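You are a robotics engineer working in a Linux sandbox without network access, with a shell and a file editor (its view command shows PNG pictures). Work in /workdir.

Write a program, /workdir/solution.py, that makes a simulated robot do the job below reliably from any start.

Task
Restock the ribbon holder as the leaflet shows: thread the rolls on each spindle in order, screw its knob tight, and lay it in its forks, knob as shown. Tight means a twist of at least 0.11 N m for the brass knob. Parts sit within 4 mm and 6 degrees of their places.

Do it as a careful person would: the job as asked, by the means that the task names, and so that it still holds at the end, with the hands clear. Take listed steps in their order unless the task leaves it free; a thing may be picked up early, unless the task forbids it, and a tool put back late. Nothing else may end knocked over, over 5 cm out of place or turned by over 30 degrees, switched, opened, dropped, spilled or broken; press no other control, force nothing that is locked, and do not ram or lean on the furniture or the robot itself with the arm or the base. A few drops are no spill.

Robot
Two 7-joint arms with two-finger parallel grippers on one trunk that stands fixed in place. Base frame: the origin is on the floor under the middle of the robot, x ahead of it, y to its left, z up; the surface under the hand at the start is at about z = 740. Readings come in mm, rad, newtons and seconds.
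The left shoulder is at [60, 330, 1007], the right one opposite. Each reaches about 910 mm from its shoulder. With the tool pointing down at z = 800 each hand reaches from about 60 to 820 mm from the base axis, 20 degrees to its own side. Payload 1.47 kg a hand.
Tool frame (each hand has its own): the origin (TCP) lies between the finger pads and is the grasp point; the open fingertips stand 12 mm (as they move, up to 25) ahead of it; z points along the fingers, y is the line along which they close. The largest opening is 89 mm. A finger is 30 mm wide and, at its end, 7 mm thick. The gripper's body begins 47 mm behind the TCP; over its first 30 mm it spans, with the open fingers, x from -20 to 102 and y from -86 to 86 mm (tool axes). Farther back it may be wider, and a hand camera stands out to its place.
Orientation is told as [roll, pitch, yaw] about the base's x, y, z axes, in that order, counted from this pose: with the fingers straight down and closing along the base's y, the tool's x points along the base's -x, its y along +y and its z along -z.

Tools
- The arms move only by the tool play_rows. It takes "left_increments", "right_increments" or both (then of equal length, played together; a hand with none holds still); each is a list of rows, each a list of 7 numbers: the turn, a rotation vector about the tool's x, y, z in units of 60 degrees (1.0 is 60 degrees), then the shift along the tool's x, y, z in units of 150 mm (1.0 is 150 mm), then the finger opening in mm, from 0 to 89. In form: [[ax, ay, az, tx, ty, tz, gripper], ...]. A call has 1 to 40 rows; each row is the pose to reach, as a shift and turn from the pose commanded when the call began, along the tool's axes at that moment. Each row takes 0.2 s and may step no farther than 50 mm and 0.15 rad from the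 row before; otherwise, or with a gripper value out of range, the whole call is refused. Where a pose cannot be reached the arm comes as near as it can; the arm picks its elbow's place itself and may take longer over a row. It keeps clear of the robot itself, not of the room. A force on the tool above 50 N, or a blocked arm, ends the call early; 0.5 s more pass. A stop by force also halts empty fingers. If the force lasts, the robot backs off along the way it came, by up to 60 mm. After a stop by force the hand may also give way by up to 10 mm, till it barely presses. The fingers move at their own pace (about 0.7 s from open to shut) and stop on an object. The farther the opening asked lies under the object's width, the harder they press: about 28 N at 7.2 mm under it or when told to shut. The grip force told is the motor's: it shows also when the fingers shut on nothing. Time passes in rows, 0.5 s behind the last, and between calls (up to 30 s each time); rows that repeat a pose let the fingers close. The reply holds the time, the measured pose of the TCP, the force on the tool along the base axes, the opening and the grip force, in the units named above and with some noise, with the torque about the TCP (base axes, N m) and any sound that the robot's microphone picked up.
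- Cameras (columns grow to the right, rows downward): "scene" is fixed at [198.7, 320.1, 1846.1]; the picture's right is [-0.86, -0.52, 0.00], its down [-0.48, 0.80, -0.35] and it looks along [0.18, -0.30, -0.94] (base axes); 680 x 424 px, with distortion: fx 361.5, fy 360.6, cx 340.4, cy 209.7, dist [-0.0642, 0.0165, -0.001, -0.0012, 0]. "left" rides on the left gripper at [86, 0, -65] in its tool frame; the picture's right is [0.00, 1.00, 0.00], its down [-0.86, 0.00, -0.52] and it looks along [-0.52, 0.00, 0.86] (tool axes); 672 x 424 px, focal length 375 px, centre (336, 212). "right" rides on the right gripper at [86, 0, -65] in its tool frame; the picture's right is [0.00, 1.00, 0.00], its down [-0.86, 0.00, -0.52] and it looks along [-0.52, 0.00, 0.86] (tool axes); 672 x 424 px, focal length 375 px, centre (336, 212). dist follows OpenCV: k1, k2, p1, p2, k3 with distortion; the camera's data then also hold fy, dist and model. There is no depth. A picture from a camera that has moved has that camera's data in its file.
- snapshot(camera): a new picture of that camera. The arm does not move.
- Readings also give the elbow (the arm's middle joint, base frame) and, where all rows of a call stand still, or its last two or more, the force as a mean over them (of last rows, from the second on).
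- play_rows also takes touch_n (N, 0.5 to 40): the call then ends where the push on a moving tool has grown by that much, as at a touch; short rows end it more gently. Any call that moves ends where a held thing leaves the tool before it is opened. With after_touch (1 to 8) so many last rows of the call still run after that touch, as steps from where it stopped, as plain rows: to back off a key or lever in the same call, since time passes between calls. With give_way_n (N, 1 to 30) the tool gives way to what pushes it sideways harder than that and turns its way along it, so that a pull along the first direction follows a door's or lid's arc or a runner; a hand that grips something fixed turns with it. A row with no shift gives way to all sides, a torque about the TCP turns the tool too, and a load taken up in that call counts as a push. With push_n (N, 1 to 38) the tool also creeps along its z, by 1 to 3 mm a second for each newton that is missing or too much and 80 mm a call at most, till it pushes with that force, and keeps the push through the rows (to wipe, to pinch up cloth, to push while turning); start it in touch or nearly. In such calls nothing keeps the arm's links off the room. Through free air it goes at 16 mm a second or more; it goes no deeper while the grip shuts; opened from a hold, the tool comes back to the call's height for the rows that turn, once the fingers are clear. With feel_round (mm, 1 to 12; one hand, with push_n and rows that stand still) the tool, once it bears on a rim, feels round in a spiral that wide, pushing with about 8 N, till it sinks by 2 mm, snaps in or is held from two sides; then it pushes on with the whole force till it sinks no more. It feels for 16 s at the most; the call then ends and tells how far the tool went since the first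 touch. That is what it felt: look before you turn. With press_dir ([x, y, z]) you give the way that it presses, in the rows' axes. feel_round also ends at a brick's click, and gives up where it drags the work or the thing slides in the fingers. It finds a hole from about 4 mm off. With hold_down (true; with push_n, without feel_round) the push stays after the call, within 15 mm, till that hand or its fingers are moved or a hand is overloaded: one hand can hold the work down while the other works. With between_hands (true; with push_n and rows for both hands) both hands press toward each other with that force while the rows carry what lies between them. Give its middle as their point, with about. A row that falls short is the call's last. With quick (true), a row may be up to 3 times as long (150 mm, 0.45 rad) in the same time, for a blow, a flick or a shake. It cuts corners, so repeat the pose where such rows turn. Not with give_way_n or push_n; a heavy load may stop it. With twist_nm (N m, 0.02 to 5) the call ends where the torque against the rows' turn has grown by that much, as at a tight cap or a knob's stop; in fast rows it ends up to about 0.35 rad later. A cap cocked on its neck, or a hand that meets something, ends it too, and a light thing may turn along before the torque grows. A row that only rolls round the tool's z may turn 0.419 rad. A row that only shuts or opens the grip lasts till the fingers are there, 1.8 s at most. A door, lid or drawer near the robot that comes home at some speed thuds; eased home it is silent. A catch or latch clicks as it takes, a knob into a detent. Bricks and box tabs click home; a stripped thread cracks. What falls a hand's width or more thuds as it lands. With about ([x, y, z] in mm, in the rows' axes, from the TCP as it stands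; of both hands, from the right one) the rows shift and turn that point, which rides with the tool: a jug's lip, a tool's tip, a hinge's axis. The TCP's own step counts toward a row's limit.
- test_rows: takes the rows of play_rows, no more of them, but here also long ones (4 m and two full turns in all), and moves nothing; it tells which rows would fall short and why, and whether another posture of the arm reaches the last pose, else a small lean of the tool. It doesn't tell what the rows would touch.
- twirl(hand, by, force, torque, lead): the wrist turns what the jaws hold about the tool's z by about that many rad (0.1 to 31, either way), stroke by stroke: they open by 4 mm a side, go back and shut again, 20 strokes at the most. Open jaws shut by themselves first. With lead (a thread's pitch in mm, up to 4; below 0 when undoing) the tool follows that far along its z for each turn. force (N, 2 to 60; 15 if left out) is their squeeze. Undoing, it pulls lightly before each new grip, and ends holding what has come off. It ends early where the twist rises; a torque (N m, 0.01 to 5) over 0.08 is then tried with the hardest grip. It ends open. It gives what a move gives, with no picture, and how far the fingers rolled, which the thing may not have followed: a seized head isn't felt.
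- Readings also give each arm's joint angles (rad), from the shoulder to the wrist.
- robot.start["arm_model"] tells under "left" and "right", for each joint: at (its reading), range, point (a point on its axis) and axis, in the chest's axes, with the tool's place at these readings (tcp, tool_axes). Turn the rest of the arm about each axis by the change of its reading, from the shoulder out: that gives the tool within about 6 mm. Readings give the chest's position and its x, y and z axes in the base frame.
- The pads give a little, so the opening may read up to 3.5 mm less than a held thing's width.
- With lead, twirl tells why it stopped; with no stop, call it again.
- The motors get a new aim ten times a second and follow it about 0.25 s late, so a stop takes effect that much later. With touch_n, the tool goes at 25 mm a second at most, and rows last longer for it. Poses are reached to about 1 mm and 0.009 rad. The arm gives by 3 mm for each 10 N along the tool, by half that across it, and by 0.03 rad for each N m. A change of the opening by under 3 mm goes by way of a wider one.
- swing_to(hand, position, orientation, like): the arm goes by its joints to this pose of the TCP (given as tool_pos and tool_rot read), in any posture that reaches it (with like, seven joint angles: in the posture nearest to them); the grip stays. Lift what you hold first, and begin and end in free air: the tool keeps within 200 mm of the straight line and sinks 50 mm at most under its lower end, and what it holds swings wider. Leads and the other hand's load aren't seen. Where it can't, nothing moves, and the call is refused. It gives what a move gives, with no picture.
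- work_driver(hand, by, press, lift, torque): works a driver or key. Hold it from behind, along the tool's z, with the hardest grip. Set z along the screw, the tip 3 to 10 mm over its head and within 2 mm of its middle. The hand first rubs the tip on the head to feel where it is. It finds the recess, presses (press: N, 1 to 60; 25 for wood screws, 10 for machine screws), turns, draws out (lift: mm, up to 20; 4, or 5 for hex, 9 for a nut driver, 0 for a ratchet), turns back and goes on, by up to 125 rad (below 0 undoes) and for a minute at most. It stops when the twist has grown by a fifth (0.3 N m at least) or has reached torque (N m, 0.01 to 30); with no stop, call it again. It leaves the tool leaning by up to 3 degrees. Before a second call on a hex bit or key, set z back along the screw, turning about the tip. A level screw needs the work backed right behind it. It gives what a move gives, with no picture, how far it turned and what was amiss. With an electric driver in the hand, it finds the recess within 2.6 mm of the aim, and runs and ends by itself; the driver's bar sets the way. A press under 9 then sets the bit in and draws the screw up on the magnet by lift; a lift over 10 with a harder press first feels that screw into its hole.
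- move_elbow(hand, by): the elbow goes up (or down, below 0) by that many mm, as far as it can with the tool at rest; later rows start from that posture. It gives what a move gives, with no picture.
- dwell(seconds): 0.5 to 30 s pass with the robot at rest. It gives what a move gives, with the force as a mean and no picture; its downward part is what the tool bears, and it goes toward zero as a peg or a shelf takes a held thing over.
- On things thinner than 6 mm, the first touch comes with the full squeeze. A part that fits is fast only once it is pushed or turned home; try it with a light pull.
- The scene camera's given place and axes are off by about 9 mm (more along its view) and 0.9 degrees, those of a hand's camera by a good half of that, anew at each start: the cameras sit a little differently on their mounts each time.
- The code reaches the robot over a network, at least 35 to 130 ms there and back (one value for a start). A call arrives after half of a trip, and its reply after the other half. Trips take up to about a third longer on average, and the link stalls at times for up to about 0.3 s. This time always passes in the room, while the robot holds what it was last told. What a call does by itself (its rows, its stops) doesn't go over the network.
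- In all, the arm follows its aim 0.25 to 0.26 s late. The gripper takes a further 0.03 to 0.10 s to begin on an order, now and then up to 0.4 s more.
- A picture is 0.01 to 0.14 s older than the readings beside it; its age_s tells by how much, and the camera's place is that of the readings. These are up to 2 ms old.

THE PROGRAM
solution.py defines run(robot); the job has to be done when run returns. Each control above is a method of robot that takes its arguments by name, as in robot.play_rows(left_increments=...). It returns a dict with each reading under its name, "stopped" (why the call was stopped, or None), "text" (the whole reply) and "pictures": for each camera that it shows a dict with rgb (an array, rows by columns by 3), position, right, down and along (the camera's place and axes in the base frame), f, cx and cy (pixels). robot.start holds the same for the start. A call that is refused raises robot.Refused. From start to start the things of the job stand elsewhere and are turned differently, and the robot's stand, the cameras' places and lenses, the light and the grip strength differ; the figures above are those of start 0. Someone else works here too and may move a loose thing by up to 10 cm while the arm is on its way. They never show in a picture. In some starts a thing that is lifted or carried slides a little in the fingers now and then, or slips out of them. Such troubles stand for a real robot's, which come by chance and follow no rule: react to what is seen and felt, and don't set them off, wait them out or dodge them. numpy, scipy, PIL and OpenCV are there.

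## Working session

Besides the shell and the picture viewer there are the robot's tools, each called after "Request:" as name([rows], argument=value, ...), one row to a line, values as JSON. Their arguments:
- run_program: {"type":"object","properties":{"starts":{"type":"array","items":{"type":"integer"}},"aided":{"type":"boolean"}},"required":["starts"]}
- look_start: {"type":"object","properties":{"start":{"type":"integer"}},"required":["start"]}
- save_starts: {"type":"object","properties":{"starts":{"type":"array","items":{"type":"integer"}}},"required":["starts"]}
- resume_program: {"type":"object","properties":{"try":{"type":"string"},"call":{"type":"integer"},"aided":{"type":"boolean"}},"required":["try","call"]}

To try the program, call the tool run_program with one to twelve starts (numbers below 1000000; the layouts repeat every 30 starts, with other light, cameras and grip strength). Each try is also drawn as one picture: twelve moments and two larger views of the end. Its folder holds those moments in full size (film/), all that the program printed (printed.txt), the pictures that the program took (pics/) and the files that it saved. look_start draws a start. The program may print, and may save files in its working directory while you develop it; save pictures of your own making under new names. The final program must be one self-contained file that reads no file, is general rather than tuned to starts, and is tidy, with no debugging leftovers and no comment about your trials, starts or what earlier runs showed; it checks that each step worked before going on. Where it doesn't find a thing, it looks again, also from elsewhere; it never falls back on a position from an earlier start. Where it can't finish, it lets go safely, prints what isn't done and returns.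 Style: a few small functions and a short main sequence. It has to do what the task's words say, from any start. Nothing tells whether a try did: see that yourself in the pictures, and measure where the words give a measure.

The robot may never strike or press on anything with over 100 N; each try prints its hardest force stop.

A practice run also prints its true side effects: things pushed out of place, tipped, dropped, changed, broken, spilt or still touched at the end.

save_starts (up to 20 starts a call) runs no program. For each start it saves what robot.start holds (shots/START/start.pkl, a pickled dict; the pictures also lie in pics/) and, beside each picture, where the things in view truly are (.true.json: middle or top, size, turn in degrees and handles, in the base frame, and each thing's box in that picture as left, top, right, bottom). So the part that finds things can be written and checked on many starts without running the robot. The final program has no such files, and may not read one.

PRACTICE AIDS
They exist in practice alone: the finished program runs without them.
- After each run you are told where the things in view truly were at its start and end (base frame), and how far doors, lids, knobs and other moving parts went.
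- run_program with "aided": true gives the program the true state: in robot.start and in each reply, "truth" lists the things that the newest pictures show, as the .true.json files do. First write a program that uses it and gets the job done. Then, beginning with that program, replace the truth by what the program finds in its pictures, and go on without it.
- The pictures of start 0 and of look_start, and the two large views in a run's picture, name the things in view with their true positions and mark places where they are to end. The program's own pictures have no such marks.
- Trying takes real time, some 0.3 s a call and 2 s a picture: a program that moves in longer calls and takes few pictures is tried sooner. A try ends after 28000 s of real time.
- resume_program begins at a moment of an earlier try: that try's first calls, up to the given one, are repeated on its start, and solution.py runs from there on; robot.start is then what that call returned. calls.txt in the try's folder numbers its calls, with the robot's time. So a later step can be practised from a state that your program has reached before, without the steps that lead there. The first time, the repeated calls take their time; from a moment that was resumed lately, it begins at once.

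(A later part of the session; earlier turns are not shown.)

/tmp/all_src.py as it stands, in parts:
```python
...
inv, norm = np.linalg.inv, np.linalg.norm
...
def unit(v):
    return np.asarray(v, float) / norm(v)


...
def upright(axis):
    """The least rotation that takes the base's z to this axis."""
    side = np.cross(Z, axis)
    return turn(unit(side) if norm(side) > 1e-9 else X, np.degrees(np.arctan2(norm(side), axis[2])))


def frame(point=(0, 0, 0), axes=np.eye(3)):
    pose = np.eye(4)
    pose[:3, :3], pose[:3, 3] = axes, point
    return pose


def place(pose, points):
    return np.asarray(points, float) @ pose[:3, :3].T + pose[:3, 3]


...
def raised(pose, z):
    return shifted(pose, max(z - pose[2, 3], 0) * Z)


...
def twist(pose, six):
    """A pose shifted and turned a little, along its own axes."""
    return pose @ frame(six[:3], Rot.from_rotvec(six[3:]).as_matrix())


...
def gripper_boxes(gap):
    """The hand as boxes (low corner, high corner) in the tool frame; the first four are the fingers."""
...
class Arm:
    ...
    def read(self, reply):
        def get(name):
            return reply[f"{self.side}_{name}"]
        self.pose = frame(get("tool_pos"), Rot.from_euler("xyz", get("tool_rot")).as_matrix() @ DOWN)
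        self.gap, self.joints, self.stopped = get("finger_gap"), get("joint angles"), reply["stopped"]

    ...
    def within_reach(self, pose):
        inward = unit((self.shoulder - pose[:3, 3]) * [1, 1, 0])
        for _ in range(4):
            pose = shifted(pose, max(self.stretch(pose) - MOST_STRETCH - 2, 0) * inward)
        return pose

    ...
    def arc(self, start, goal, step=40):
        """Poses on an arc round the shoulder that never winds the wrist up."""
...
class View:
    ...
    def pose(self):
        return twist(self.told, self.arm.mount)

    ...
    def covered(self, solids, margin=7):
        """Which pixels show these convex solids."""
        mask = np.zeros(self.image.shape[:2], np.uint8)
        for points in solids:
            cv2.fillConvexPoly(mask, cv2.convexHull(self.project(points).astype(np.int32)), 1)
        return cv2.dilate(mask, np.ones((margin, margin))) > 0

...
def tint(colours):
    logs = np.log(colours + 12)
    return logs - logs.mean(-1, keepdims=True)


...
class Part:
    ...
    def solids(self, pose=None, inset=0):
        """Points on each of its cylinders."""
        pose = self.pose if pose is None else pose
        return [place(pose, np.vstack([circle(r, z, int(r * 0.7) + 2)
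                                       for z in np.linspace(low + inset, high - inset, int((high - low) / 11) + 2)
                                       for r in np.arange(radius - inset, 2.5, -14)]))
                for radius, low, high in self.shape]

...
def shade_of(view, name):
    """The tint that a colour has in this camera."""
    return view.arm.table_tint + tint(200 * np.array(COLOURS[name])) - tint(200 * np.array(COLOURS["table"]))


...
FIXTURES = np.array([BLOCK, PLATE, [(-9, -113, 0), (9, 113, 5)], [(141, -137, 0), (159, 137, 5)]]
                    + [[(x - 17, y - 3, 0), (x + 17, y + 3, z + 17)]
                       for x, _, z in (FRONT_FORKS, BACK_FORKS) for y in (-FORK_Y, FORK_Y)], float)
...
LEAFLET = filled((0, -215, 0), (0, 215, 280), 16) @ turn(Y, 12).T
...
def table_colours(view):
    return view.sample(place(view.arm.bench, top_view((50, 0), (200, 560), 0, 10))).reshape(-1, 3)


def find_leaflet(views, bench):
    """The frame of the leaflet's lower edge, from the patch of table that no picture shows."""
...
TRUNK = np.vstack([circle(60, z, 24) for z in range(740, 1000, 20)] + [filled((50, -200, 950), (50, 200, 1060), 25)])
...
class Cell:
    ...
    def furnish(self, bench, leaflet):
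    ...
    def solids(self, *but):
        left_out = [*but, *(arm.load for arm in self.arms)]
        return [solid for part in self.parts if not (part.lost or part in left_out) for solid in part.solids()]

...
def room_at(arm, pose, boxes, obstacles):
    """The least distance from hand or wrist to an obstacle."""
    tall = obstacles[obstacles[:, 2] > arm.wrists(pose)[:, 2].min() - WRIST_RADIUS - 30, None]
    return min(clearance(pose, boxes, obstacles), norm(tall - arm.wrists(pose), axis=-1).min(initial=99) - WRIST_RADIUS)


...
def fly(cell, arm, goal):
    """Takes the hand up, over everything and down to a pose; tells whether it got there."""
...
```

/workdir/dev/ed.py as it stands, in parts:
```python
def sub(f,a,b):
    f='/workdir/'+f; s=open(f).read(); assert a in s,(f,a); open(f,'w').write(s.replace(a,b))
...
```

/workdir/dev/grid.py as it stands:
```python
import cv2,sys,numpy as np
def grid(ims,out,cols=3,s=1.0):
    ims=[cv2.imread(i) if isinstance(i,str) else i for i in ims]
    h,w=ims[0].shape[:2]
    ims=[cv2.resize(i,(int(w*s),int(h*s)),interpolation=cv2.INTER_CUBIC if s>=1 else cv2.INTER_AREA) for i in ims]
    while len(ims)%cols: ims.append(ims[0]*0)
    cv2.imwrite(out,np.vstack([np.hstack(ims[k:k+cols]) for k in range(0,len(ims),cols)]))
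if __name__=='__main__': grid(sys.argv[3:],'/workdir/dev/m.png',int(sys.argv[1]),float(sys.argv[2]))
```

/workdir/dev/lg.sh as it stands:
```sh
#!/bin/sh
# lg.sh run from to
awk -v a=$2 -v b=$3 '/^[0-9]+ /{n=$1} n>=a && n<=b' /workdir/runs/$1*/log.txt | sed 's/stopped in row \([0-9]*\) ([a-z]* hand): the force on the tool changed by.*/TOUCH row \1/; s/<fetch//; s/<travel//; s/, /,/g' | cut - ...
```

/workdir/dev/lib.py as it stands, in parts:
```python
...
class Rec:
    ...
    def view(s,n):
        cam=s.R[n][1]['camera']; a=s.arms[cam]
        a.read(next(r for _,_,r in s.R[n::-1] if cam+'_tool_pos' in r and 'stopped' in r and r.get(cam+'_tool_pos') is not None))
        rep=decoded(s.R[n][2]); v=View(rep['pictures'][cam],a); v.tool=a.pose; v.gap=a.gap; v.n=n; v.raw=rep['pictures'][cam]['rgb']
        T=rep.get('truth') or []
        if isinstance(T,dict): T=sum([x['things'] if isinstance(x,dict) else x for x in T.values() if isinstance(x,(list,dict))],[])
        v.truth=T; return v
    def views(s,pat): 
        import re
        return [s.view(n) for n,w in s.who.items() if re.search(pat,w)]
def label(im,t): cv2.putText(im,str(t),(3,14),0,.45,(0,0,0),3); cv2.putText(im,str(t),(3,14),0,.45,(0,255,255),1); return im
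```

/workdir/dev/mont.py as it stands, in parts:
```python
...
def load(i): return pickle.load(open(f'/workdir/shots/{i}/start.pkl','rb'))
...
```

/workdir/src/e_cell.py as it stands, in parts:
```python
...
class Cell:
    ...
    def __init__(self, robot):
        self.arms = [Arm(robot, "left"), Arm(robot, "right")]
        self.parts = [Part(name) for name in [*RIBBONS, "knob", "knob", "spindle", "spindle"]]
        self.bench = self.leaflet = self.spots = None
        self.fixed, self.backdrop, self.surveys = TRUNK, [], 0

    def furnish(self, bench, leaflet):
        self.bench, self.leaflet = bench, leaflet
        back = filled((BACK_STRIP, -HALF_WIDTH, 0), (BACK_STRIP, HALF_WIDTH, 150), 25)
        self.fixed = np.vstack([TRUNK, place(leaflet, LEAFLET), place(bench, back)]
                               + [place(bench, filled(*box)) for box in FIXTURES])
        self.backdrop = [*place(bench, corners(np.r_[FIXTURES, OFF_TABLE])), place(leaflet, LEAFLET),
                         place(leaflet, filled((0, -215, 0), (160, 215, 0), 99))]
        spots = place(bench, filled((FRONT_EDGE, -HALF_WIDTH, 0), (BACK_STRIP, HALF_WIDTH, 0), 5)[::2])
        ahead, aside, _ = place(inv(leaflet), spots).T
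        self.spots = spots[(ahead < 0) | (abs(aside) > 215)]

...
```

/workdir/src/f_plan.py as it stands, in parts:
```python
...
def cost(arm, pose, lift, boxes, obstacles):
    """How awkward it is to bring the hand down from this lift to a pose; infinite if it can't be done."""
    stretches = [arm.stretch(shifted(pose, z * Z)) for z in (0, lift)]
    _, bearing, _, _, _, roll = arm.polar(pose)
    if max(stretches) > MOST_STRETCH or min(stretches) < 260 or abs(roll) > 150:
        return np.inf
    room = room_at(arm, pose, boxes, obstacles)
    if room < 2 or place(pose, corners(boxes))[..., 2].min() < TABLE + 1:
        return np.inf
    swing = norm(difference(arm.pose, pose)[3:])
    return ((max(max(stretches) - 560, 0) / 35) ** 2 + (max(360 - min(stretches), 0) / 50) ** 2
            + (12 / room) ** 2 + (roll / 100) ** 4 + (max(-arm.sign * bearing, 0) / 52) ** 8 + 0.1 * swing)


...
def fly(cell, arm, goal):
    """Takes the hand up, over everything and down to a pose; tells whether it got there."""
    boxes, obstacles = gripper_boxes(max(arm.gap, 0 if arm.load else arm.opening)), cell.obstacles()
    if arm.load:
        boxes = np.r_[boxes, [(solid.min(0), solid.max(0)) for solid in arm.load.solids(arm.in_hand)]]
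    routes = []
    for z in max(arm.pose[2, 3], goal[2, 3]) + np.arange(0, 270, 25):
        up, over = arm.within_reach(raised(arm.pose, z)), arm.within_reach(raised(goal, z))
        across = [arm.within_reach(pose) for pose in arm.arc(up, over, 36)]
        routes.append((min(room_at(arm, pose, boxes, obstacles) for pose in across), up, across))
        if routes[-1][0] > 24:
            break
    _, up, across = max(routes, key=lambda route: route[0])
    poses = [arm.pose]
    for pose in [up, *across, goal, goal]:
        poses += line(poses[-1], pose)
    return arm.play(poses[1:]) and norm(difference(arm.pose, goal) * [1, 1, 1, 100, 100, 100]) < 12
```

```bash
cd /workdir; dev/lg.sh 033_start216 78 93 260; cat dev/ed.py; cat dev/mk_inject.sh
```

```text
78 snapshot look<look_from<look_at<seek<seat_spindle
79 t183 l _play<fly<look_from<look_at<seek<seat_spindle 9 [584.0,-8.3,1019.2] F [0.7,-1.0,-0.6] gap 43.7 q [0.5,0.2,0.2,1.8,-0.5,0.8,1.0] ez 1282 
80 snapshot look<look_from<look_at<seek<seat_spindle
    locate spindle True (array([695.1,211. ,753.3]),array([ 0.2, 1. ,-0.1]))
    plan_fetch spindle left tilt 90 polar [ 638.4  -13.7 -231.    -0.1   -0.4   91.5] stretch 483 stopover [-105.   -70.6]
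81 t192 l _play<fly<look_from<confirm<seat_spindle 8 [616.0,157.6,985.8] F [0.2,0.2,-0.4] gap 35.7 q [0.3,0.1,0.0,2.1,-0.4,0.5,0.6] ez 1294 
82 snapshot look<look_from<confirm<seat_spindle
83 t195 l _play<fly<look_from<confirm<seat_spindle 7 [615.0,265.4,983.7] F [-0.3,0.2,0.8] gap 35.7 q [0.2,-0.0,-0.0,2.2,-0.2,0.4,0.3] ez 1301 
84 snapshot look<look_from<confirm<seat_spindle
    locate spindle True (array([695.7,210.6,753.3]),array([ 0.2, 1. ,-0.1]))
85 t200 l _play<fly<reach_for<take<seat_spindle 19 [678.3,178.3,859.8] F [0.3,1.1,-0.6] gap 35.7 q [0.3,0.5,-0.0,1.9,0.2,0.5,1.4] ez 1244 
86 t204 l _play<move<reach_for<take<seat_spindle 10 [682.7,178.3,775.9] F [-0.4,0.3,0.1] gap 35.7 q [0.2,0.6,0.0,1.8,0.3,0.3,1.3] ez 1207 
87 t205 l _play<move<settle<take<seat_spindle 2 [680.1,178.9,775.8] F [-1.2,-0.5,-0.7] gap 35.7 q [0.2,0.6,-0.0,1.9,0.3,0.3,1.4] ez 1211 
88 t206 l _play<grip<take<seat_spindle 2 [680.1,178.9,775.7] F [1.2,-0.4,-0.1] gap 12.7 q [0.2,0.6,-0.0,1.9,0.3,0.3,1.4] ez 1209 
89 t208 l _play<move<take<seat_spindle 5 [678.2,178.7,801.7] F [-0.6,0.0,-0.9] gap 12.7 q [0.3,0.6,-0.0,1.9,0.2,0.3,1.4] ez 1224 
90 t210 l _play<fly<put_down<seat_spindle 21 [656.7,167.0,824.2] F [1.4,2.1,-2.8] gap 12.7 q [0.5,0.5,-0.2,1.9,0.0,0.4,1.6] ez 1237 stopped in row 5 (left hand): the force on the tool passed its limit at 56 N (the readings are from after the stop); the command
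91 t216 l _play<fly<straighten<put_down<seat_spindle 25 [446.3,224.2,1178.3] F [0.3,-0.2,-1.0] gap 12.7 q [0.5,-0.2,-0.2,1.6,-0.0,1.7,0.0] ez 1303  stops so far: 1,the hardest at 56 N
92 t217 l swing<straighten<put_down<seat_spindle 0 [446.5,225.7,1177.1] F [0.7,0.2,-1.2] gap 12.7 q [0.4,-0.2,-0.1,1.6,-0.0,1.7,0.0] ez 1304  stops so far: 1,the hardest at 56 N
!!! seat_spindle: the left hand did not get where it was sent
93 t224 l _play<fly<put_down<free_hands 30 [390.3,221.8,819.9] F [-1.3,0.4,-1.3] gap 12.7 q [-1.0,-0.9,2.2,2.6,-0.9,1.0,2.8] ez 1165  stops so far: 1,the hardest at 56 N
def sub(f,a,b):
    f='/workdir/'+f; s=open(f).read(); assert a in s,(f,a); open(f,'w').write(s.replace(a,b))
def cut(f,a,b,new):
    f='/workdir/'+f; s=open(f).read(); i=s.index(a); j=s.index(b,i) if b else len(s); open(f,'w').write(s[:i]+new+s[j:])
A,B,C,D,E,F,G,H=['src/'+n+'.py' for n in 'a_motion b_vision c_parts d_bench e_cell f_plan g_hand h_job'.split()]
W='dev/wrap.py'
#!/bin/sh
cd /workdir; (cat src/*.py dev/wrap.py; sed "s/@DROPS@/$2/; s/@MODE@/$1/" dev/inject.py) > solution.py; python3 -m py_compile solution.py
```

```bash
cd /workdir/dev; cat > f1.py <<'E'
from lib import *
r=Rec('033_start216'); cell=r.cell; arm=r.arms['left']
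V=r.views('survey')[1:11]
B=arm.bench; cell.furnish(B,find_leaflet(V,B)); print('bench',B[:3,3],'leaflet',cell.leaflet[:3,3])
arm.read(r.R[88][2]); sp=cell.parts[-1]
ax=unit([0.2,1,-0.08]); sp.pose=frame(np.array([695.7,210.6,753.3])-91.5*ax,upright(ax)); sp.lost=False
arm.load=sp; arm.in_hand=inv(arm.pose)@sp.pose; arm.opening=0
arm.read(r.R[89][2])
rows=np.array(r.R[90][1]['left_increments']); goal=twist(arm.pose,np.r_[rows[-1,3:6]*150,rows[-1,:3]*np.radians(60)])
print(goal)
boxes, obstacles = gripper_boxes(arm.gap), cell.obstacles()
boxes = np.r_[boxes, [(solid.min(0), solid.max(0)) for solid in arm.load.solids(arm.in_hand)]]
print(boxes[-5:])
for z in max(arm.pose[2, 3], goal[2, 3]) + np.arange(0, 270, 25):
    up, over = arm.within_reach(raised(arm.pose, z)), arm.within_reach(raised(goal, z))
    across = [arm.within_reach(pose) for pose in arm.arc(up, over, 36)]
    print(round(z),[int(room_at(arm, pose, boxes, obstacles)) for pose in across], [int(room_at(arm, pose, boxes, cell.fixed[len(TRUNK):])) for pose in across][-3:])
E
python3 f1.py
```

```text
bench [419.2  70.  740. ] leaflet [723.8 188.6 740. ]
[[ -0.    0.6   0.8 297.6]
 [ -0.   -0.8   0.6 -13.4]
 [  1.    0.    0.  820.3]
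 [  0.    0.    0.    1. ]]
[[[-56.3 -18.1   0.4]
  [-47.3  25.8  44.3]]

 [[-48.6  -4.3  14.9]
  [-30.   10.9  29.7]]

 [[-30.9 -10.5   8.2]
  [-26.7  17.1  35.9]]

 [[-27.6  -9.3  12.9]
  [117.9   9.1  29. ]]

 [[117.4  -7.   16.4]
  [127.7   0.3  23.3]]]
820 [0, 0, 0, 0, 0, 0, 1, 2, 3, 3, 0, 0, 0, 0, 0, 6, 19, 17] [6, 22, 30]
845 [1, 0, 0, 0, 0, 2, 12, 1, 5, 18, 16, 17, 18, 20, 23, 20, 4, -2] [27, 30, 30]
870 [9, 4, 1, 0, 10, 24, 22, 13, 6, 18, 30, 30, 30, 30, 30, 11, -3, -20] [30, 30, 30]
895 [28, 18, 17, 24, 30, 30, 30, 26, 20, 22, 30, 30, 30, 30, 30, 10, -14, -32] [30, 30, 30]
920 [30, 30, 30, 30, 30, 30, 30, 30, 30, 30, 30, 30, 30, 30, 30, 9, -16, -35] [30, 30, 30]
945 [30, 30, 30, 30, 30, 30, 30, 30, 30, 30, 30, 30, 30, 30, 30, 8, -17, -41] [30, 30, 30]
970 [30, 30, 30, 30, 30, 30, 30, 30, 30, 30, 30, 30, 30, 30, 30, 7, -18, -42] [30, 30, 30]
995 [30, 30, 30, 30, 30, 30, 30, 30, 30, 30, 30, 30, 30, 30, 30, 6, -19, -43] [30, 30, 30]
1020 [30, 30, 30, 30, 30, 30, 30, 30, 30, 30, 30, 30, 30, 30, 30, 5, -19, -43] [30, 30, 30]
1045 [30, 30, 30, 30, 30, 30, 30, 30, 30, 30, 30, 30, 30, 30, 30, 9, -20, -43] [30, 30, 30]
1070 [30, 30, 30, 30, 30, 30, 30, 30, 30, 30, 30, 30, 30, 30, 30, 19, -13, -43] [30, 30, 30]
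```

```bash
cd /workdir; for d in runs/02[3-9]_* runs/030*; do echo "$d: $(grep -v '^end' $d/printed.txt | cut -c1-150 | head -5 | tr '\n' '|')"; done; ls runs/028_start117
```

```text
runs/023_start60: [228 t595] lay_spindle: the assembly slipped out of the fingers|[239 t612] Stopped: no hand can get at the assembly. Not in place: pink, teal, black, gold, brown, knob, assembly|
runs/023_start62: [232 t603] lay_spindle: the assembly slipped out of the fingers|[243 t618] Stopped: no hand can get at the assembly. Not in place: pink, teal, black, gold, brown, knob, assembly|
runs/023_start65: [140 t295] thread_roll: the fingers did not close on the green|[243 t651] lay_spindle: the assembly slipped out of the fingers|[254 t667] Stopped: no hand can get at the assembly. Not in place: pink, teal, black, gold, brown, knob, assembly|
runs/023_start71: [207 t566] lay_spindle: the assembly slipped out of the fingers|[218 t582] Stopped: no hand can get at the assembly. Not in place: pink, teal, black, gold, brown, knob, assembly|
runs/023_start73: [193 t538] lay_spindle: the assembly slipped out of the fingers|[204 t554] Stopped: no hand can get at the assembly. Not in place: pink, teal, black, gold, brown, knob, assembly|
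runs/023_start81: [145 t329] thread_roll: the blue slipped out of the fingers|[179 t389] thread_roll: the purple slipped out of the fingers|[228 t479] screw_knob: the knob slipped out of the fingers|[278 t717] lay_spindle: the assembly slipped out of the fingers|[289 t733] Stopped: no hand can get at the assembly. Not in place: pink, teal, black, gold, brown, knob, assembly|
runs/024_start60: [232 t609] lay_spindle: the assembly slipped out of the fingers|[377 t1046] lay_spindle: the assembly slipped out of the fingers|
runs/024_start62: [223 t578] lay_spindle: the assembly slipped out of the fingers|[367 t988] lay_spindle: the assembly slipped out of the fingers|[378 t1004] Stopped: no hand can get at the assembly. Not in place: assembly|
runs/024_start65: [223 t598] lay_spindle: the assembly slipped out of the fingers|[356 t1019] lay_spindle: the assembly slipped out of the fingers|
runs/024_start66: [149 t314] thread_roll: the fingers did not close on the blue|[217 t483] thread_roll: the purple could not be picked up|[277 t654] thread_roll: the purple could not be picked up|[409 t1106] lay_spindle: the assembly slipped out of the fingers|[552 t1541] lay_spindle: the assembly slipped out of the fingers|
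runs/024_start71: [207 t570] lay_spindle: the assembly slipped out of the fingers|[373 t1019] lay_spindle: the assembly slipped out of the fingers|[384 t1032] Stopped: no hand can get at the assembly. Not in place: assembly|
runs/024_start73: [189 t535] lay_spindle: the assembly slipped out of the fingers|[309 t777] screw_knob: the fingers did not close on the knob|[365 t1025] lay_spindle: the assembly slipped out of the fingers|
runs/025_start60: [41 t100] _carry: the knob slipped out of the fingers|[115 t248] carried|[131 t274] _carry: the knob slipped out of the fingers|[189 t416] carried|[208 t445] _carry: the knob slipped out of the fingers|
runs/025_start62: [40 t99] _carry: the knob slipped out of the fingers|[47 t108] _carry: no hand can get at the knob|[53 t127] _carry: no hand can get at the knob|[61 t150] _carry: no hand can get at the knob|[67 t168] _carry: no hand can get at the knob|
runs/025_start67: [40 t100] _carry: the knob slipped out of the fingers|[72 t153] FAILED the knob is nowhere to be seen|[85 t180] _carry: the knob slipped out of the fingers|[140 t309] carried|[155 t329] _carry: the knob slipped out of the fingers|
runs/025_start79: [37 t91] _carry: the knob slipped out of the fingers|[89 t212] carried|[103 t233] _carry: the knob slipped out of the fingers|[131 t314] _carry: there is no room round the knob|[154 t380] _carry: there is no room round the knob|
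runs/026_start100: 
runs/026_start102: [146 t331] thread_roll: the fingers did not close on the green|
runs/026_start104: [152 t338] thread_roll: the fingers met something over the purple|
runs/026_start106: [118 t293] thread_roll: the fingers did not close on the yellow|
runs/026_start107: [165 t351] thread_roll: the fingers did not close on the purple|
runs/026_start108: 
runs/026_start109: 
runs/026_start95: [108 t217] thread_roll: the fingers did not close on the red|
runs/026_start96: 
runs/026_start97: 
runs/026_start98: 
runs/026_start99: 
runs/027_start101: 
runs/027_start103: 
runs/027_start105: 
runs/027_start108: 
runs/027_start110: 
runs/027_start116: 
runs/027_start90: 
runs/027_start91: 
runs/027_start92: 
runs/027_start93: 
runs/027_start94: 
runs/027_start95: 
runs/028_start111: 
runs/028_start112: screw_knob: the fingers did not close on the knob|
runs/028_start113: 
runs/028_start114: seat_spindle: the hex head did not sink into its socket|
runs/028_start115: thread_roll: the red slipped out of the fingers|lay_spindle: the assembly slipped out of the fingers|lay_spindle: the assembly has shifted in the fingers|thread_roll: the pink roll is not on the spindle|Stopped: the pink is nowhere to be seen. Not in place: pink, teal, black, gold, brown, knob|
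runs/028_start117: thread_roll: the white slipped out of the fingers|thread_roll: the black slipped out of the fingers|
runs/028_start118: thread_roll: the red slipped out of the fingers|
runs/028_start119: 
runs/028_start120: 
runs/028_start121: 
runs/028_start122: thread_roll: the fingers did not close on the red|
runs/028_start123: 
runs/029_start111: 
runs/029_start115: 
runs/029_start117: 
runs/029_start118: 
runs/029_start122: [103 t226] thread_roll: the orange slipped out of the fingers|[346 t811] screw_knob: the knob slipped out of the fingers|[386 t889] Stopped: the knob is nowhere to be seen. Not in place: knob|
runs/030_start111: 
runs/030_start117: 
runs/030_start94: [91 t197] seat_spindle: the hex head did not sink into its socket|[407 t1060] lay_spindle: the assembly slipped out of the fingers|
calls.txt
film
film.png
pics
printed.txt
solution.py
```

```bash
cd /workdir; cat dev/inject.py; cat dev/b4.py; cat dev/mc.py
```

```text
# ======== dev fault injection
_DROPS = dict(@DROPS@)
_plain_play = Arm.play
def _play(self, poses, **o):
    if self.load and _DROPS.get(self.load.kind, 0) > 0 and _sys._getframe(1).f_code.co_name == 'fly' and len(poses) > 9 and _armed(self):
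        rng = np.random.default_rng(int(abs(self.pose[:3, 3]).sum() * 1000))
        k = int(rng.integers(4, len(poses) - 4))
        _DROPS[self.load.kind] -= 1; self.load.injected = True
        _plain_play(self, poses[:k])
        load, self.load, self.opening = self.load, None, self.load.width + 12
        _plain_play(self, poses[k:k + 2] + [poses[k + 1]])
        self.load, self.opening = load, 0
        return _plain_play(self, [self.pose] * 2)
    return _plain_play(self, poses, **o)
def _armed(arm):
    names = [f.name for f in traceback.extract_stack()]
    return 'put_down' not in names and not getattr(arm.load, 'injected', False)
Arm.play = _play
if '@MODE@' == 'knob':
    def _carry(cell, stack, knob):
        goal = Goal(stack.at(TIP - 3), 12, stack.parts)
        arm = fetch(cell, knob, goal)
        travel(cell, arm, arm.within_reach(shifted(aim(cell, arm, goal), 55 * Z)))
        check_hold(arm, FLAT)
        places = [g for g in free_places(cell, knob, place(cell.bench, [-60, -250 * arm.sign * -1, 0]))]
        put_down(cell, arm, next(g for g in places if best_spin(arm, knob, arm.bench @ g.pose, inv(arm.in_hand), 25, cell.obstacles())[0] < np.inf))
        knob.injected = False; print('carried')
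    def restock(cell):
        achieve(cell, survey)
        stacks = plan_stacks(cell)
        for k in range(6):
            knobs = cell.loose('knob')
            if not knobs: break
            knob = knobs[k % len(knobs)]
            try: achieve(cell, _carry, stacks[k % 2], knob)
            except Unfinished as e:
                print('FAILED', e); free_hands(cell); knob.loose = False
if '@MODE@' == 'spindle':
    def restock(cell):
        achieve(cell, survey)
        stacks = plan_stacks(cell)
        for stack in stacks:
            achieve(cell, check_socket, stack)
        for stack in stacks:
            if stack.parts: continue
            sp = cell.nearest("spindle", place(cell.bench, stack.socket))
            try: achieve(cell, seat_spindle, stack); print('seated')
            except Unfinished as e:
                print('FAILED', e); free_hands(cell); sp.loose = False
from lib import *
for d in sorted(sum([glob.glob(f'/workdir/runs/{p}*') for p in sys.argv[1:]],[])):
    r=Rec(os.path.basename(d)); who={int(l.split()[0]):l for l in r.log if l[:1].isdigit()}
    B=r.arms['left'].bench[:2,3]; T=np.round((B-20)/50)*50+20
    for n,w in r.who.items():
        if 'lies_in' in w and 'lies_in' not in who[n-2]:
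            v=r.view(n); s=v.arm.side; m=n
            while 'lower_into' not in who[m]: m-=1
            Y_=[r.R[k][2][s+'_tool_pos'][1] for k in range(m,n-2)]
            G=[k-m for k in range(m,n-2) if 'grip<centre' in who[k]]
            z=836 if r.R[m][2][s+'_tool_pos'][2]>825 else 796
            ts=[t for t in v.truth if abs(t['centre'][2]-z)<5 and abs(t['centre'][0]-T[0]-(190 if z>800 else 110))<8]
            sp=[t['centre'][1] for t in ts if 'spindle' in t['name']]
            if not sp or len(G)<2: print(d,n,'?'); continue
            rolls=[t['centre'][1]-sp[0] for t in ts if 'roll' in t['name']]
            push=np.array(Y_[G[0]:G[1]+1])-Y_[G[0]]
            print(os.path.basename(d)[9:],s[0],z,'off',sp[0]-T[1],'touch %.1f'%(Y_[1]-Y_[0]),'push',push[1:],'rolls',np.array(rolls,int))
from w6 import *
from scipy.spatial import cKDTree
from multiprocessing import Pool
def scatter(cell,part,rng,centre,sd):
    tree=cKDTree(cell.obstacles(part))
    for _ in range(3000):
        c=centre()+rng.normal(size=3)*sd; loc=place(inv(cell.bench),c)
        if not FRONT_EDGE+10<loc[0]<BACK_STRIP or place(inv(cell.leaflet),c)[0]>0: continue
        rest=part.rests()[rng.integers(1,len(part.rests()))] if part.name!='spindle' else frame(-91*X)@part.rests()[1]
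        for up in 0,8.5:
            pose=frame([c[0],c[1],740+up],turn(Z,rng.uniform(0,360)))@rest
            if up and not(75<loc[0]<224 and abs(loc[1])<114): continue
            P=np.vstack(part.solids(pose))
            hit=tree.query(P)[0]<6
            if not (hit&(P[:,2]>740+up+(6 if up else 0))).any(): return pose
def setup(job):
    kind,seed=job; rng=np.random.default_rng(seed); cell=cell_of(seed%30)
    stacks=[Stack(NARROW,55,FRONT_FORKS),Stack(WIDE,-55,BACK_FORKS)]; sp=cell.loose('spindle')
    if kind=='spindle':
        j=seed//30%2; part=sp[j]
        if j: stacks[0].add(cell,sp[0],0)
        a,b=part.pose[:3,3].copy(),place(cell.bench,stacks[j].socket)
        part.pose=scatter(cell,part,rng,lambda:a+(b-a)*rng.uniform(),[60,60,0]); return cell,part,Goal(stacks[j].at(0),42)
    if kind in('roll','knob'):
        for s,p in zip(stacks,sp): s.add(cell,p,0)
        j=seed//30%2; s=stacks[j]; k=rng.integers(len(s.names)) if kind=='roll' else len(s.names)
        if j:
            A=Assembly([Part(n) for n in NARROW],cell.bench@stacks[0].in_forks.pose); kn=cell.loose('knob')[0]
            cell.parts=[p for p in cell.parts if p.name not in NARROW and p is not sp[0] and p is not kn]+[A]
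        for n in s.names[:k]: s.add(cell,cell.loose(n)[0],s.top)
        if kind=='roll': part=cell.loose(s.names[k])[0]; low=max(s.top+1,TIP-100); goal=Goal(s.at(low),TIP+10-low,s.parts)
        else: part=cell.loose('knob')[0]; goal=Goal(s.at(TIP-3),12,s.parts)
        a,b=part.pose[:3,3].copy(),place(cell.bench,s.socket)
        part.pose=scatter(cell,part,rng,lambda:a+(b-a)*rng.uniform(),[90,90,0]); return cell,part,goal
    A=[Assembly([Part(n) for n in s.names],cell.bench@s.in_forks.pose) for s in stacks]
    if kind=='narrow':
        stacks[1].add(cell,sp[1],0); cell.parts=[p for p in cell.parts if p.name in WIDE]+[sp[1],cell.loose('knob')[1],A[0]]; j=0
    else: cell.parts=A; j=1
    A[j].pose=scatter(cell,A[j],rng,lambda:place(cell.bench,[70+40*j,0,0]),[80,70,0]); return cell,A[j],stacks[j].in_forks
def one(job):
    t0=time.time(); cell,part,goal=setup(job); where=place(inv(cell.bench),part.middle)[:2]; yaw=np.degrees(np.arctan2(part.pose[1,2],part.pose[0,2]))
    if job[0] in('spindle','roll','knob'): s=tag(cell,part,goal)
    else:
        try: arm,grip=plan_direct(cell,part,part.pose,goal); s=f"{arm.side[0]}{tilt_of(grip)}{'r' if grip[2,0]<0 else ''}@{grip[2,3]:.0f}"
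        except Unfinished: s='**'
    return job,s,cell.bench[:2,3],where,yaw,time.time()-t0
if __name__=='__main__':
    for kind in sys.argv[2:]:
        R=Pool(2).map(one,[(kind,s) for s in range(int(sys.argv[1]))],1); bad=[x for x in R if '**' in x[1] or 'LOOP' in x[1]]
        print(kind,'failed',len(bad),'of',len(R),'mean time %.1f max %.1f'%(np.mean([x[-1] for x in R]),max(x[-1] for x in R)))
        for j,s,b,w,y,t in bad[:12]: print('  ',j[1],s,b.astype(int),w.astype(int),int(y))
```

```bash
cd /workdir/dev; cp -r ../src ../old/src_033; cat > e.py <<'E'
from ed import *
sub(E,"self.fixed, self.backdrop, self.surveys = TRUNK, [], 0","self.fixed, self.backdrop, self.surveys = np.empty((0, 3)), [], 0")
sub(E,"np.vstack([TRUNK, place(leaflet, LEAFLET), place(bench, back)]\n                               + [place","np.vstack([place(leaflet, LEAFLET), place(bench, back)]\n                               + [place")
sub(F,"    room = room_at(arm, pose, boxes, obstacles)\n    if room < 2","    room = min(room_at(arm, pose, boxes, points) for points in (obstacles, TRUNK))\n    if room < 2")
sub(F,"""        routes.append((min(room_at(arm, pose, boxes, obstacles) for pose in across), up, across))
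        if routes[-1][0] > 24:
            break
    _, up, across = max(routes, key=lambda route: route[0])
""","""        rooms = np.clip([room_at(arm, pose, boxes, obstacles) for pose in across], 0.1, 24)
        routes.append((np.sum(24 / rooms - 1), up, across))
        if rooms.min() == 24:
            break
    _, up, across = min(routes, key=lambda route: route[0])
""")
E
python3 e.py; cat >> f1.py <<'E'
arm.play=lambda poses,**o: print(np.array([p[:3,3] for p in poses]).astype(int).tolist())
fly(cell,arm,goal)
E
sed -i 's/, \[int(room_at(arm, pose, boxes, cell.fixed.*$/)/' f1.py; python3 f1.py | tail -8
```

```text
920 [30, 30, 30, 30, 30, 30, 30, 30, 30, 30, 30, 30, 30, 30, 30, 30, 30, 30]
945 [30, 30, 30, 30, 30, 30, 30, 30, 30, 30, 30, 30, 30, 30, 30, 30, 30, 30]
970 [30, 30, 30, 30, 30, 30, 30, 30, 30, 30, 30, 30, 30, 30, 30, 30, 30, 30]
995 [30, 30, 30, 30, 30, 30, 30, 30, 30, 30, 30, 30, 30, 30, 30, 30, 30, 30]
1020 [30, 30, 30, 30, 30, 30, 30, 30, 30, 30, 30, 30, 30, 30, 30, 30, 30, 30]
1045 [30, 30, 30, 30, 30, 30, 30, 30, 30, 30, 30, 30, 30, 30, 30, 30, 30, 30]
1070 [30, 30, 30, 30, 30, 30, 30, 30, 30, 30, 30, 30, 30, 30, 30, 30, 30, 30]
[[678, 178, 841], [678, 178, 880], [678, 178, 920], [659, 157, 920], [640, 137, 920], [621, 118, 920], [601, 100, 920], [580, 83, 920], [559, 68, 920], [537, 55, 920], [516, 42, 920], [494, 31, 920], [472, 21, 920], [449, 12, 920], [427, 5, 920], [405, 0, 920], [383, -5, 920], [361, -9, 920], [339, -11, 920], [318, -13, 920], [297, -13, 920], [297, -13, 887], [297, -13, 853], [297, -13, 820], [297, -13, 820]]
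```

```bash
cd /workdir/dev; for s in 207 211 213; do echo == $s; cat ../runs/033_start$s/printed.txt | cut -c1-140; grep -n 'snapshot' ../runs/033_start$s/log.txt | grep -v survey | cut -d: -f2 | awk '{printf "%s:%s ",$1,substr($3,24,14)}'; echo; done
```

```text
== 207
[47 t125] seat_spindle: the spindle slipped out of the fingers
[83 t186] FAILED the spindle is nowhere to be seen
[96 t207] seat_spindle: the spindle slipped out of the fingers
[149 t327] seated
end 149 327.4
29:look_round<sta 31:look_round<sta 33:look_round<sta 35:look_round<sta 37:fetch<seat_spi 39:fetch<seat_spi 43:indle 50:look_round<sta 52:look_round<sta 54:seek<fetch<sea 56:seek<fetch<sea 58:seek<fetch<sea 60:tour<seek<fetc 62:tour<seek<fetc 64:tour<seek<fetc 66:tour<seek<fetc 68:tour<seek<fetc 70:tour<seek<fetc 73:tour<seek<fetc 75:tour<seek<fetc 77:tour<seek<fetc 79:tour<seek<fetc 81:tour<seek<fetc 83:tour<seek<fetc 85:fetch<seat_spi 87:fetch<seat_spi 92:indle 99:look_round<sta 101:look_round<sta 103:seek<fetch<sea 105:seek<fetch<sea 107:seek<fetch<sea 111:fetch<seat_spi 113:fetch<seat_spi 123:fetch<seat_spi 125:fetch<seat_spi 133:indle 147:look_round<sta 149:look_round<sta 
== 211
[45 t115] seat_spindle: the spindle slipped out of the fingers
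[81 t177] FAILED the spindle is nowhere to be seen
[104 t220] seated
end 104 220.4
27:look_round<sta 29:look_round<sta 31:look_round<sta 33:look_round<sta 35:fetch<seat_spi 37:fetch<seat_spi 41:indle 48:look_round<sta 50:look_round<sta 52:seek<fetch<sea 54:seek<fetch<sea 56:seek<fetch<sea 58:tour<seek<fetc 60:tour<seek<fetc 62:tour<seek<fetc 64:tour<seek<fetc 66:tour<seek<fetc 68:tour<seek<fetc 71:tour<seek<fetc 73:tour<seek<fetc 75:tour<seek<fetc 77:tour<seek<fetc 79:tour<seek<fetc 81:tour<seek<fetc 83:fetch<seat_spi 85:fetch<seat_spi 89:indle 102:look_round<sta 104:look_round<sta 
== 213
[59 t158] seat_spindle: the spindle slipped out of the fingers
[108 t267] FAILED the spindle is nowhere to be seen
[120 t291] seat_spindle: the spindle slipped out of the fingers
[156 t345] seated
end 156 345.4
27:look_round<sta 29:look_round<sta 31:look_round<sta 33:look_round<sta 36:fetch<seat_spi 38:fetch<seat_spi 42:indle 49:fetch<seat_spi 51:fetch<seat_spi 55:indle 63:look_round<sta 65:look_round<sta 67:seek<fetch<sea 69:seek<fetch<sea 71:seek<fetch<sea 74:fetch<seat_spi 76:fetch<seat_spi 78:seek<fetch<sea 80:seek<fetch<sea 82:seek<fetch<sea 85:tour<seek<fetc 87:tour<seek<fetc 89:tour<seek<fetc 91:tour<seek<fetc 93:tour<seek<fetc 95:tour<seek<fetc 98:tour<seek<fetc 100:tour<seek<fetc 102:tour<seek<fetc 104:tour<seek<fetc 106:tour<seek<fetc 108:tour<seek<fetc 110:fetch<seat_spi 112:fetch<seat_spi 116:indle 123:look_round<sta 125:look_round<sta 127:seek<fetch<sea 129:seek<fetch<sea 131:seek<fetch<sea 133:fetch<seat_spi 135:fetch<seat_spi 141:indle 154:look_round<sta 156:look_round<sta 
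```

View /workdir/dev/m.png

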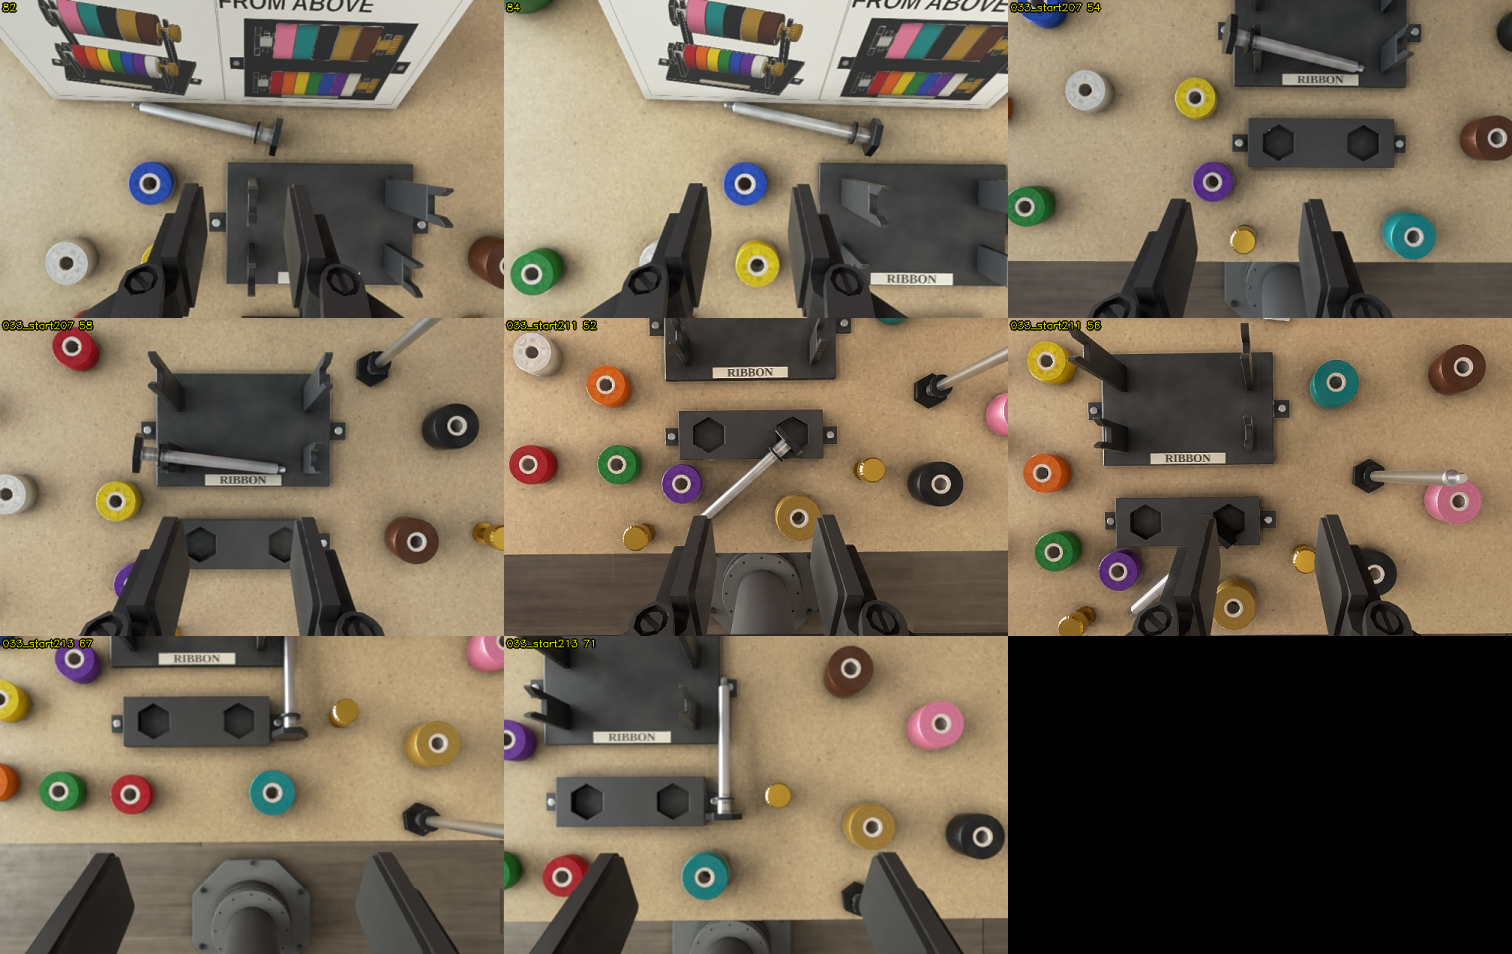

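```bash
cd /workdir/dev; cat > f2.py <<'E'
from lib import *
for run,n in (('033_start207',54),('033_start211',52),('033_start213',67),('033_start216',82)):
    r=Rec(run); v=r.view(n); print(run,[t for t in v.truth if 'spindle' in t['name']])
E
python3 f2.py; grep -h -B1 -A3 'locate spindle' ../runs/033_start213/log.txt | cut -c1-150 | grep -v play | head -40
```

```text
033_start207 [{'name': 'silver spindle', 'centre': [576.0, 52.0, 781.0], 'size': [40.0, 46.0, 183.0], 'yaw': 120.0, 'tilt': 109, 'foot_top_z': [728.0, 833.0]}, {'name': 'silver spindle', 'centre': [702.0, -152.0, 831.0], 'size': [40.0, 46.0, 183.0], 'yaw': 88.0, 'tilt': 0, 'foot_top_z': [740.0, 923.0]}]
033_start211 [{'name': 'silver spindle', 'centre': [528.0, -222.0, 831.0], 'size': [40.0, 46.0, 183.0], 'yaw': 88.0, 'tilt': 0, 'foot_top_z': [740.0, 923.0]}, {'name': 'silver spindle', 'centre': [402.0, 36.0, 759.0], 'size': [40.0, 46.0, 183.0], 'yaw': 53.0, 'tilt': 99, 'foot_top_z': [715.0, 803.0]}]
033_start213 [{'name': 'silver spindle', 'centre': [638.0, -51.0, 756.0], 'size': [40.0, 46.0, 183.0], 'yaw': 88.0, 'tilt': 93, 'foot_top_z': [721.0, 790.0]}, {'name': 'silver spindle', 'centre': [439.0, -226.0, 831.0], 'size': [40.0, 46.0, 183.0], 'yaw': -82.0, 'tilt': 0, 'foot_top_z': [740.0, 923.0]}]
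033_start216 [{'name': 'silver spindle', 'centre': [694.0, 211.0, 753.0], 'size': [40.0, 46.0, 183.0], 'yaw': 170.0, 'tilt': 95, 'foot_top_z': [716.0, 790.0]}, {'name': 'silver spindle', 'centre': [420.0, 125.0, 835.0], 'size': [40.0, 46.0, 183.0], 'yaw': -30.0, 'tilt': 0, 'foot_top_z': [744.0, 927.0]}]
    locate knob True (array([588.1, 480.6, 756.5]), array([0., 0., 1.]))
    locate spindle True (array([ 438.1, -226.9,  831.5]), array([0., 0., 1.]))
    locate spindle True (array([802.2, -91.7, 831.5]), array([0., 0., 1.]))
27 snapshot look<look_from<look_at<look_round<stands_in<check_socket
--
38 snapshot look<look_from<confirm<fetch<seat_spindle
    locate spindle True (array([801.2, -92.6, 831.5]), array([0., 0., 1.]))
    best_trace spindle [  0.8   0.8   0.    0.    0.  -26.5] 0.78 at [802.  -91.7 740. ]
--
51 snapshot look<look_from<confirm<fetch<seat_spindle
    locate spindle True (array([ 469. , -142.4,  831.5]), array([0., 0., 1.]))
    best_trace spindle [ -0.1   0.2   0.    0.    0.  -20.7] 0.85 at [ 468.9 -142.1  740. ]
--
71 snapshot look<look_from<look_at<seek<fetch<seat_spindle
    locate spindle True (array([636.8, -50.2, 753.3]), array([ 1. ,  0. , -0.1]))
    plan_fetch spindle right tilt 90 polar [ 606.7   26.7 -231.3    0.3   -0.1  -27. ] stretch 516 stopover [-105.  -211.8]
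--
76 snapshot look<look_from<confirm<fetch<seat_spindle
    locate spindle False (array([636.8, -50.2, 753.3]), array([ 1. ,  0. , -0.1]))
78 snapshot look<look_from<look_at<seek<fetch<seat_spindle
--
82 snapshot look<look_from<look_at<seek<fetch<seat_spindle
    locate spindle False (array([636.8, -50.2, 753.3]), array([ 1. ,  0. , -0.1]))
85 snapshot look<look_from<look_at<tour<seek<fetch<seat_spindle
--
108 snapshot look<look_from<look_at<tour<seek<fetch<seat_spindle
    locate spindle False (array([636.8, -50.2, 753.3]), array([ 1. ,  0. , -0.1]))
!!! FAILED the spindle is nowhere to be seen
    plan_fetch spindle right tilt 0 polar [ 392.    15.3 -122.1    0.     0.     4.7] stretch 340 stopover None
--
112 snapshot look<look_from<confirm<fetch<seat_spindle
    locate spindle True (array([ 440.1, -226.9,  831.5]), array([0., 0., 1.]))
    best_trace spindle [-0.2  0.7  0.   0.   0.  67.8] 0.73 at [ 440.  -226.2  740. ]
--
131 snapshot look<look_from<look_at<seek<fetch<seat_spindle
    locate spindle True (array([ 515.7, -124.6,  831.5]), array([0., 0., 1.]))
    plan_fetch spindle right tilt 0 polar [ 500.    24.3 -122.1    0.     0.   -14.3] stretch 442 stopover None
133 snapshot look<look_from<confirm<fetch<seat_spindle
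--
135 snapshot look<look_from<confirm<fetch<seat_spindle
```

```bash
cd /workdir/dev; cat > f3.py <<'E'
from lib import *
import time,itertools
def groups():
    for d in sorted(glob.glob('/workdir/runs/033_*'))+glob.glob('/workdir/runs/032_start207'):
        r=Rec(os.path.basename(d)); cell=r.cell; B=r.arms['left'].bench
        f=d+'/leaf.pkl'
        if not os.path.exists(f): pickle.dump(find_leaflet(r.views('survey')[1:11],B),open(f,'wb'))
        cell.furnish(B,pickle.load(open(f,'rb')))
        G=[];cur=[]
        for l in r.log:
            if ' snapshot ' in l and ('seek' in l or 'confirm' in l) and 'seat_spindle' in l: cur.append(int(l.split()[0]))
            elif 'locate spindle' in l and cur: G.append((cur,l.split()[2])); cur=[]
        for ns,old in G:
            V=[r.view(n) for n in ns]; T={tuple(t['centre']):t for v in V for t in v.truth}.values()
            lying=[t for t in T if 'spindle' in t['name'] and t['tilt']>30 and t['centre'][2]>740]
            known=[]
            for t in T:
                if 'roll' in t['name'] or 'knob' in t['name'] or ('spindle' in t['name'] and t['tilt']<5 and t['centre'][2]>833):
                    p=Part('knob' if 'knob' in t['name'] else 'spindle' if 'spindle' in t['name'] else 'red' if t['size'][0]<55 else 'pink')
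                    p.pose=frame(np.array(t['centre'])-p.height/2*Z); known+=p.solids()
            yield os.path.basename(d),ns,old,cell,V,lying,known,list(T)
if __name__=='__main__':
    for run,ns,old,cell,V,lying,known,T in groups():
        print(run,ns,old,[(t['centre'],t['tilt']) for t in lying])
E
python3 f3.py
```

```text
033_start207 [37, 39] True []
033_start207 [54, 56, 58] False [([576.0, 52.0, 781.0], 109)]
033_start207 [60, 62, 64, 66, 68, 70, 73, 75, 77, 79, 81, 83] False [([576.0, 52.0, 781.0], 109)]
033_start207 [85, 87] True [([576.0, 52.0, 781.0], 109)]
033_start207 [103, 105, 107] True [([576.0, 52.0, 781.0], 109), ([540.0, -197.0, 753.0], 95)]
033_start207 [111, 113] True [([576.0, 52.0, 781.0], 109), ([540.0, -197.0, 753.0], 95)]
033_start207 [123, 125] True [([576.0, 52.0, 781.0], 109)]
033_start211 [35, 37] True []
033_start211 [52, 54, 56] False [([402.0, 36.0, 759.0], 99)]
033_start211 [58, 60, 62, 64, 66, 68, 71, 73, 75, 77, 79, 81] False [([402.0, 36.0, 759.0], 99)]
033_start211 [83, 85] True [([402.0, 36.0, 759.0], 99)]
033_start212 [37, 39] True []
033_start212 [63, 65] True []
033_start212 [80, 82, 84] True [([625.0, 499.0, 753.0], 95)]
033_start212 [86, 88] True [([625.0, 499.0, 753.0], 95)]
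033_start212 [101, 103] True []
033_start213 [36, 38] True []
033_start213 [49, 51] True []
033_start213 [67, 69, 71] True [([638.0, -51.0, 756.0], 93)]
033_start213 [74, 76] False [([638.0, -51.0, 756.0], 93)]
033_start213 [78, 80, 82] False [([638.0, -51.0, 756.0], 93)]
033_start213 [85, 87, 89, 91, 93, 95, 98, 100, 102, 104, 106, 108] False [([638.0, -51.0, 756.0], 93)]
033_start213 [110, 112] True [([638.0, -51.0, 756.0], 93)]
033_start213 [127, 129, 131] True [([638.0, -51.0, 756.0], 93)]
033_start213 [133, 135] True [([638.0, -51.0, 756.0], 93)]
033_start216 [37, 39] True []
033_start216 [59, 61] True []
033_start216 [76, 78, 80] True [([694.0, 211.0, 753.0], 95)]
033_start216 [82, 84] True [([694.0, 211.0, 753.0], 95)]
033_start216 [100, 102] True []
033_start218 [34, 36] True []
033_start218 [52, 54, 56] False []
033_start218 [59, 61, 63, 65, 67, 69, 72, 74, 76, 78, 80, 82] False []
033_start218 [84, 86] True []
033_start218 [101, 103, 105] False []
033_start218 [108, 110, 112, 114, 116, 118, 121, 123, 125, 127, 129, 131] False []
033_start219 [35, 37] True []
033_start219 [58, 60] True []
033_start219 [77, 81, 83] True []
033_start219 [85, 87] True []
033_start226 [38, 40] True []
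033_start226 [57, 59, 61] True []
033_start226 [63, 65] True []
033_start226 [88, 90] True []
032_start207 [37, 39] True []
032_start207 [53, 55, 57] True [([711.0, 155.0, 753.0], 95)]
032_start207 [63, 65, 67] True [([711.0, 155.0, 753.0], 95)]
032_start207 [73, 75, 77] True [([711.0, 155.0, 753.0], 95)]
032_start207 [83, 85, 87] True [([711.0, 155.0, 753.0], 95)]
```

```bash
cd /workdir/dev; cat > f4.py <<'E'
from f3 import *
def steel_maps(view, known):
    wanted = shade_of(view, "spindle") - view.arm.table_tint
    grey = 2 * (tint(view.image) - view.arm.table_tint) @ wanted / (wanted @ wanted) - 0.4
    table = table_colours(view)
    shade = (view.image / np.nanpercentile(table if np.isfinite(table).any() else view.image.reshape(-1, 3), 75, 0))[...,0]
    plain = 2 - norm(tint(view.image) - shade_of(view, "spindle"), axis=-1) / norm(wanted)
    steel = np.clip(np.minimum(np.minimum(grey,plain), (shade - 0.4) / 0.12), 0, np.where(view.covered(known), 0.3, 1))
    return {"steel": steel.astype(np.float32), "dark": np.clip((0.45-shade)/0.12,0,1).astype(np.float32)}
if __name__=='__main__':
    ims=[]
    for run,ns,old,cell,V,lying,known,T in groups():
        if lying and len(ns)==3 and len(ims)<18:
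            v=V[-1]; m=steel_maps(v,known+cell.backdrop[len(FIXTURES):])
            ims+=[label(v.raw[:,:,::-1].copy(),f'{run} {ns[-1]}'),(np.nan_to_num(np.dstack([m['steel'],m['steel'],m['dark']]),nan=.3)*255).astype(np.uint8)]
    cv2.imwrite('m.png',montage([cv2.resize(i,(420,265)) for i in ims[:16]],4))
E
cat grid.py; python3 f4.py
```

```text
import cv2,sys,numpy as np
def grid(ims,out,cols=3,s=1.0):
    ims=[cv2.imread(i) if isinstance(i,str) else i for i in ims]
    h,w=ims[0].shape[:2]
    ims=[cv2.resize(i,(int(w*s),int(h*s)),interpolation=cv2.INTER_CUBIC if s>=1 else cv2.INTER_AREA) for i in ims]
    while len(ims)%cols: ims.append(ims[0]*0)
    cv2.imwrite(out,np.vstack([np.hstack(ims[k:k+cols]) for k in range(0,len(ims),cols)]))
if __name__=='__main__': grid(sys.argv[3:],'/workdir/dev/m.png',int(sys.argv[1]),float(sys.argv[2]))Traceback (most recent call last):
  File "/workdir/dev/f4.py", line 16, in <module>
    cv2.imwrite('m.png',montage([cv2.resize(i,(420,265)) for i in ims[:16]],4))
                        ~~~~~~~^^^^^^^^^^^^^^^^^^^^^^^^^^^^^^^^^^^^^^^^^^^^^^^
  File "/workdir/dev/grid.py", line 7, in grid
    cv2.imwrite(out,np.vstack([np.hstack(ims[k:k+cols]) for k in range(0,len(ims),cols)]))
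    ~~~~~~~~~~~^^^^^^^^^^^^^^^^^^^^^^^^^^^^^^^^^^^^^^^^^^^^^^^^^^^^^^^^^^^^^^^^^^^^^^^^^^^
cv2.error: OpenCV(4.12.0) :-1: error: (-5:Bad argument) in function 'imwrite'
> Overload resolution failed:
>  - Expected 'filename' to be a str or path-like object
>  - Expected 'filename' to be a str or path-like object
```

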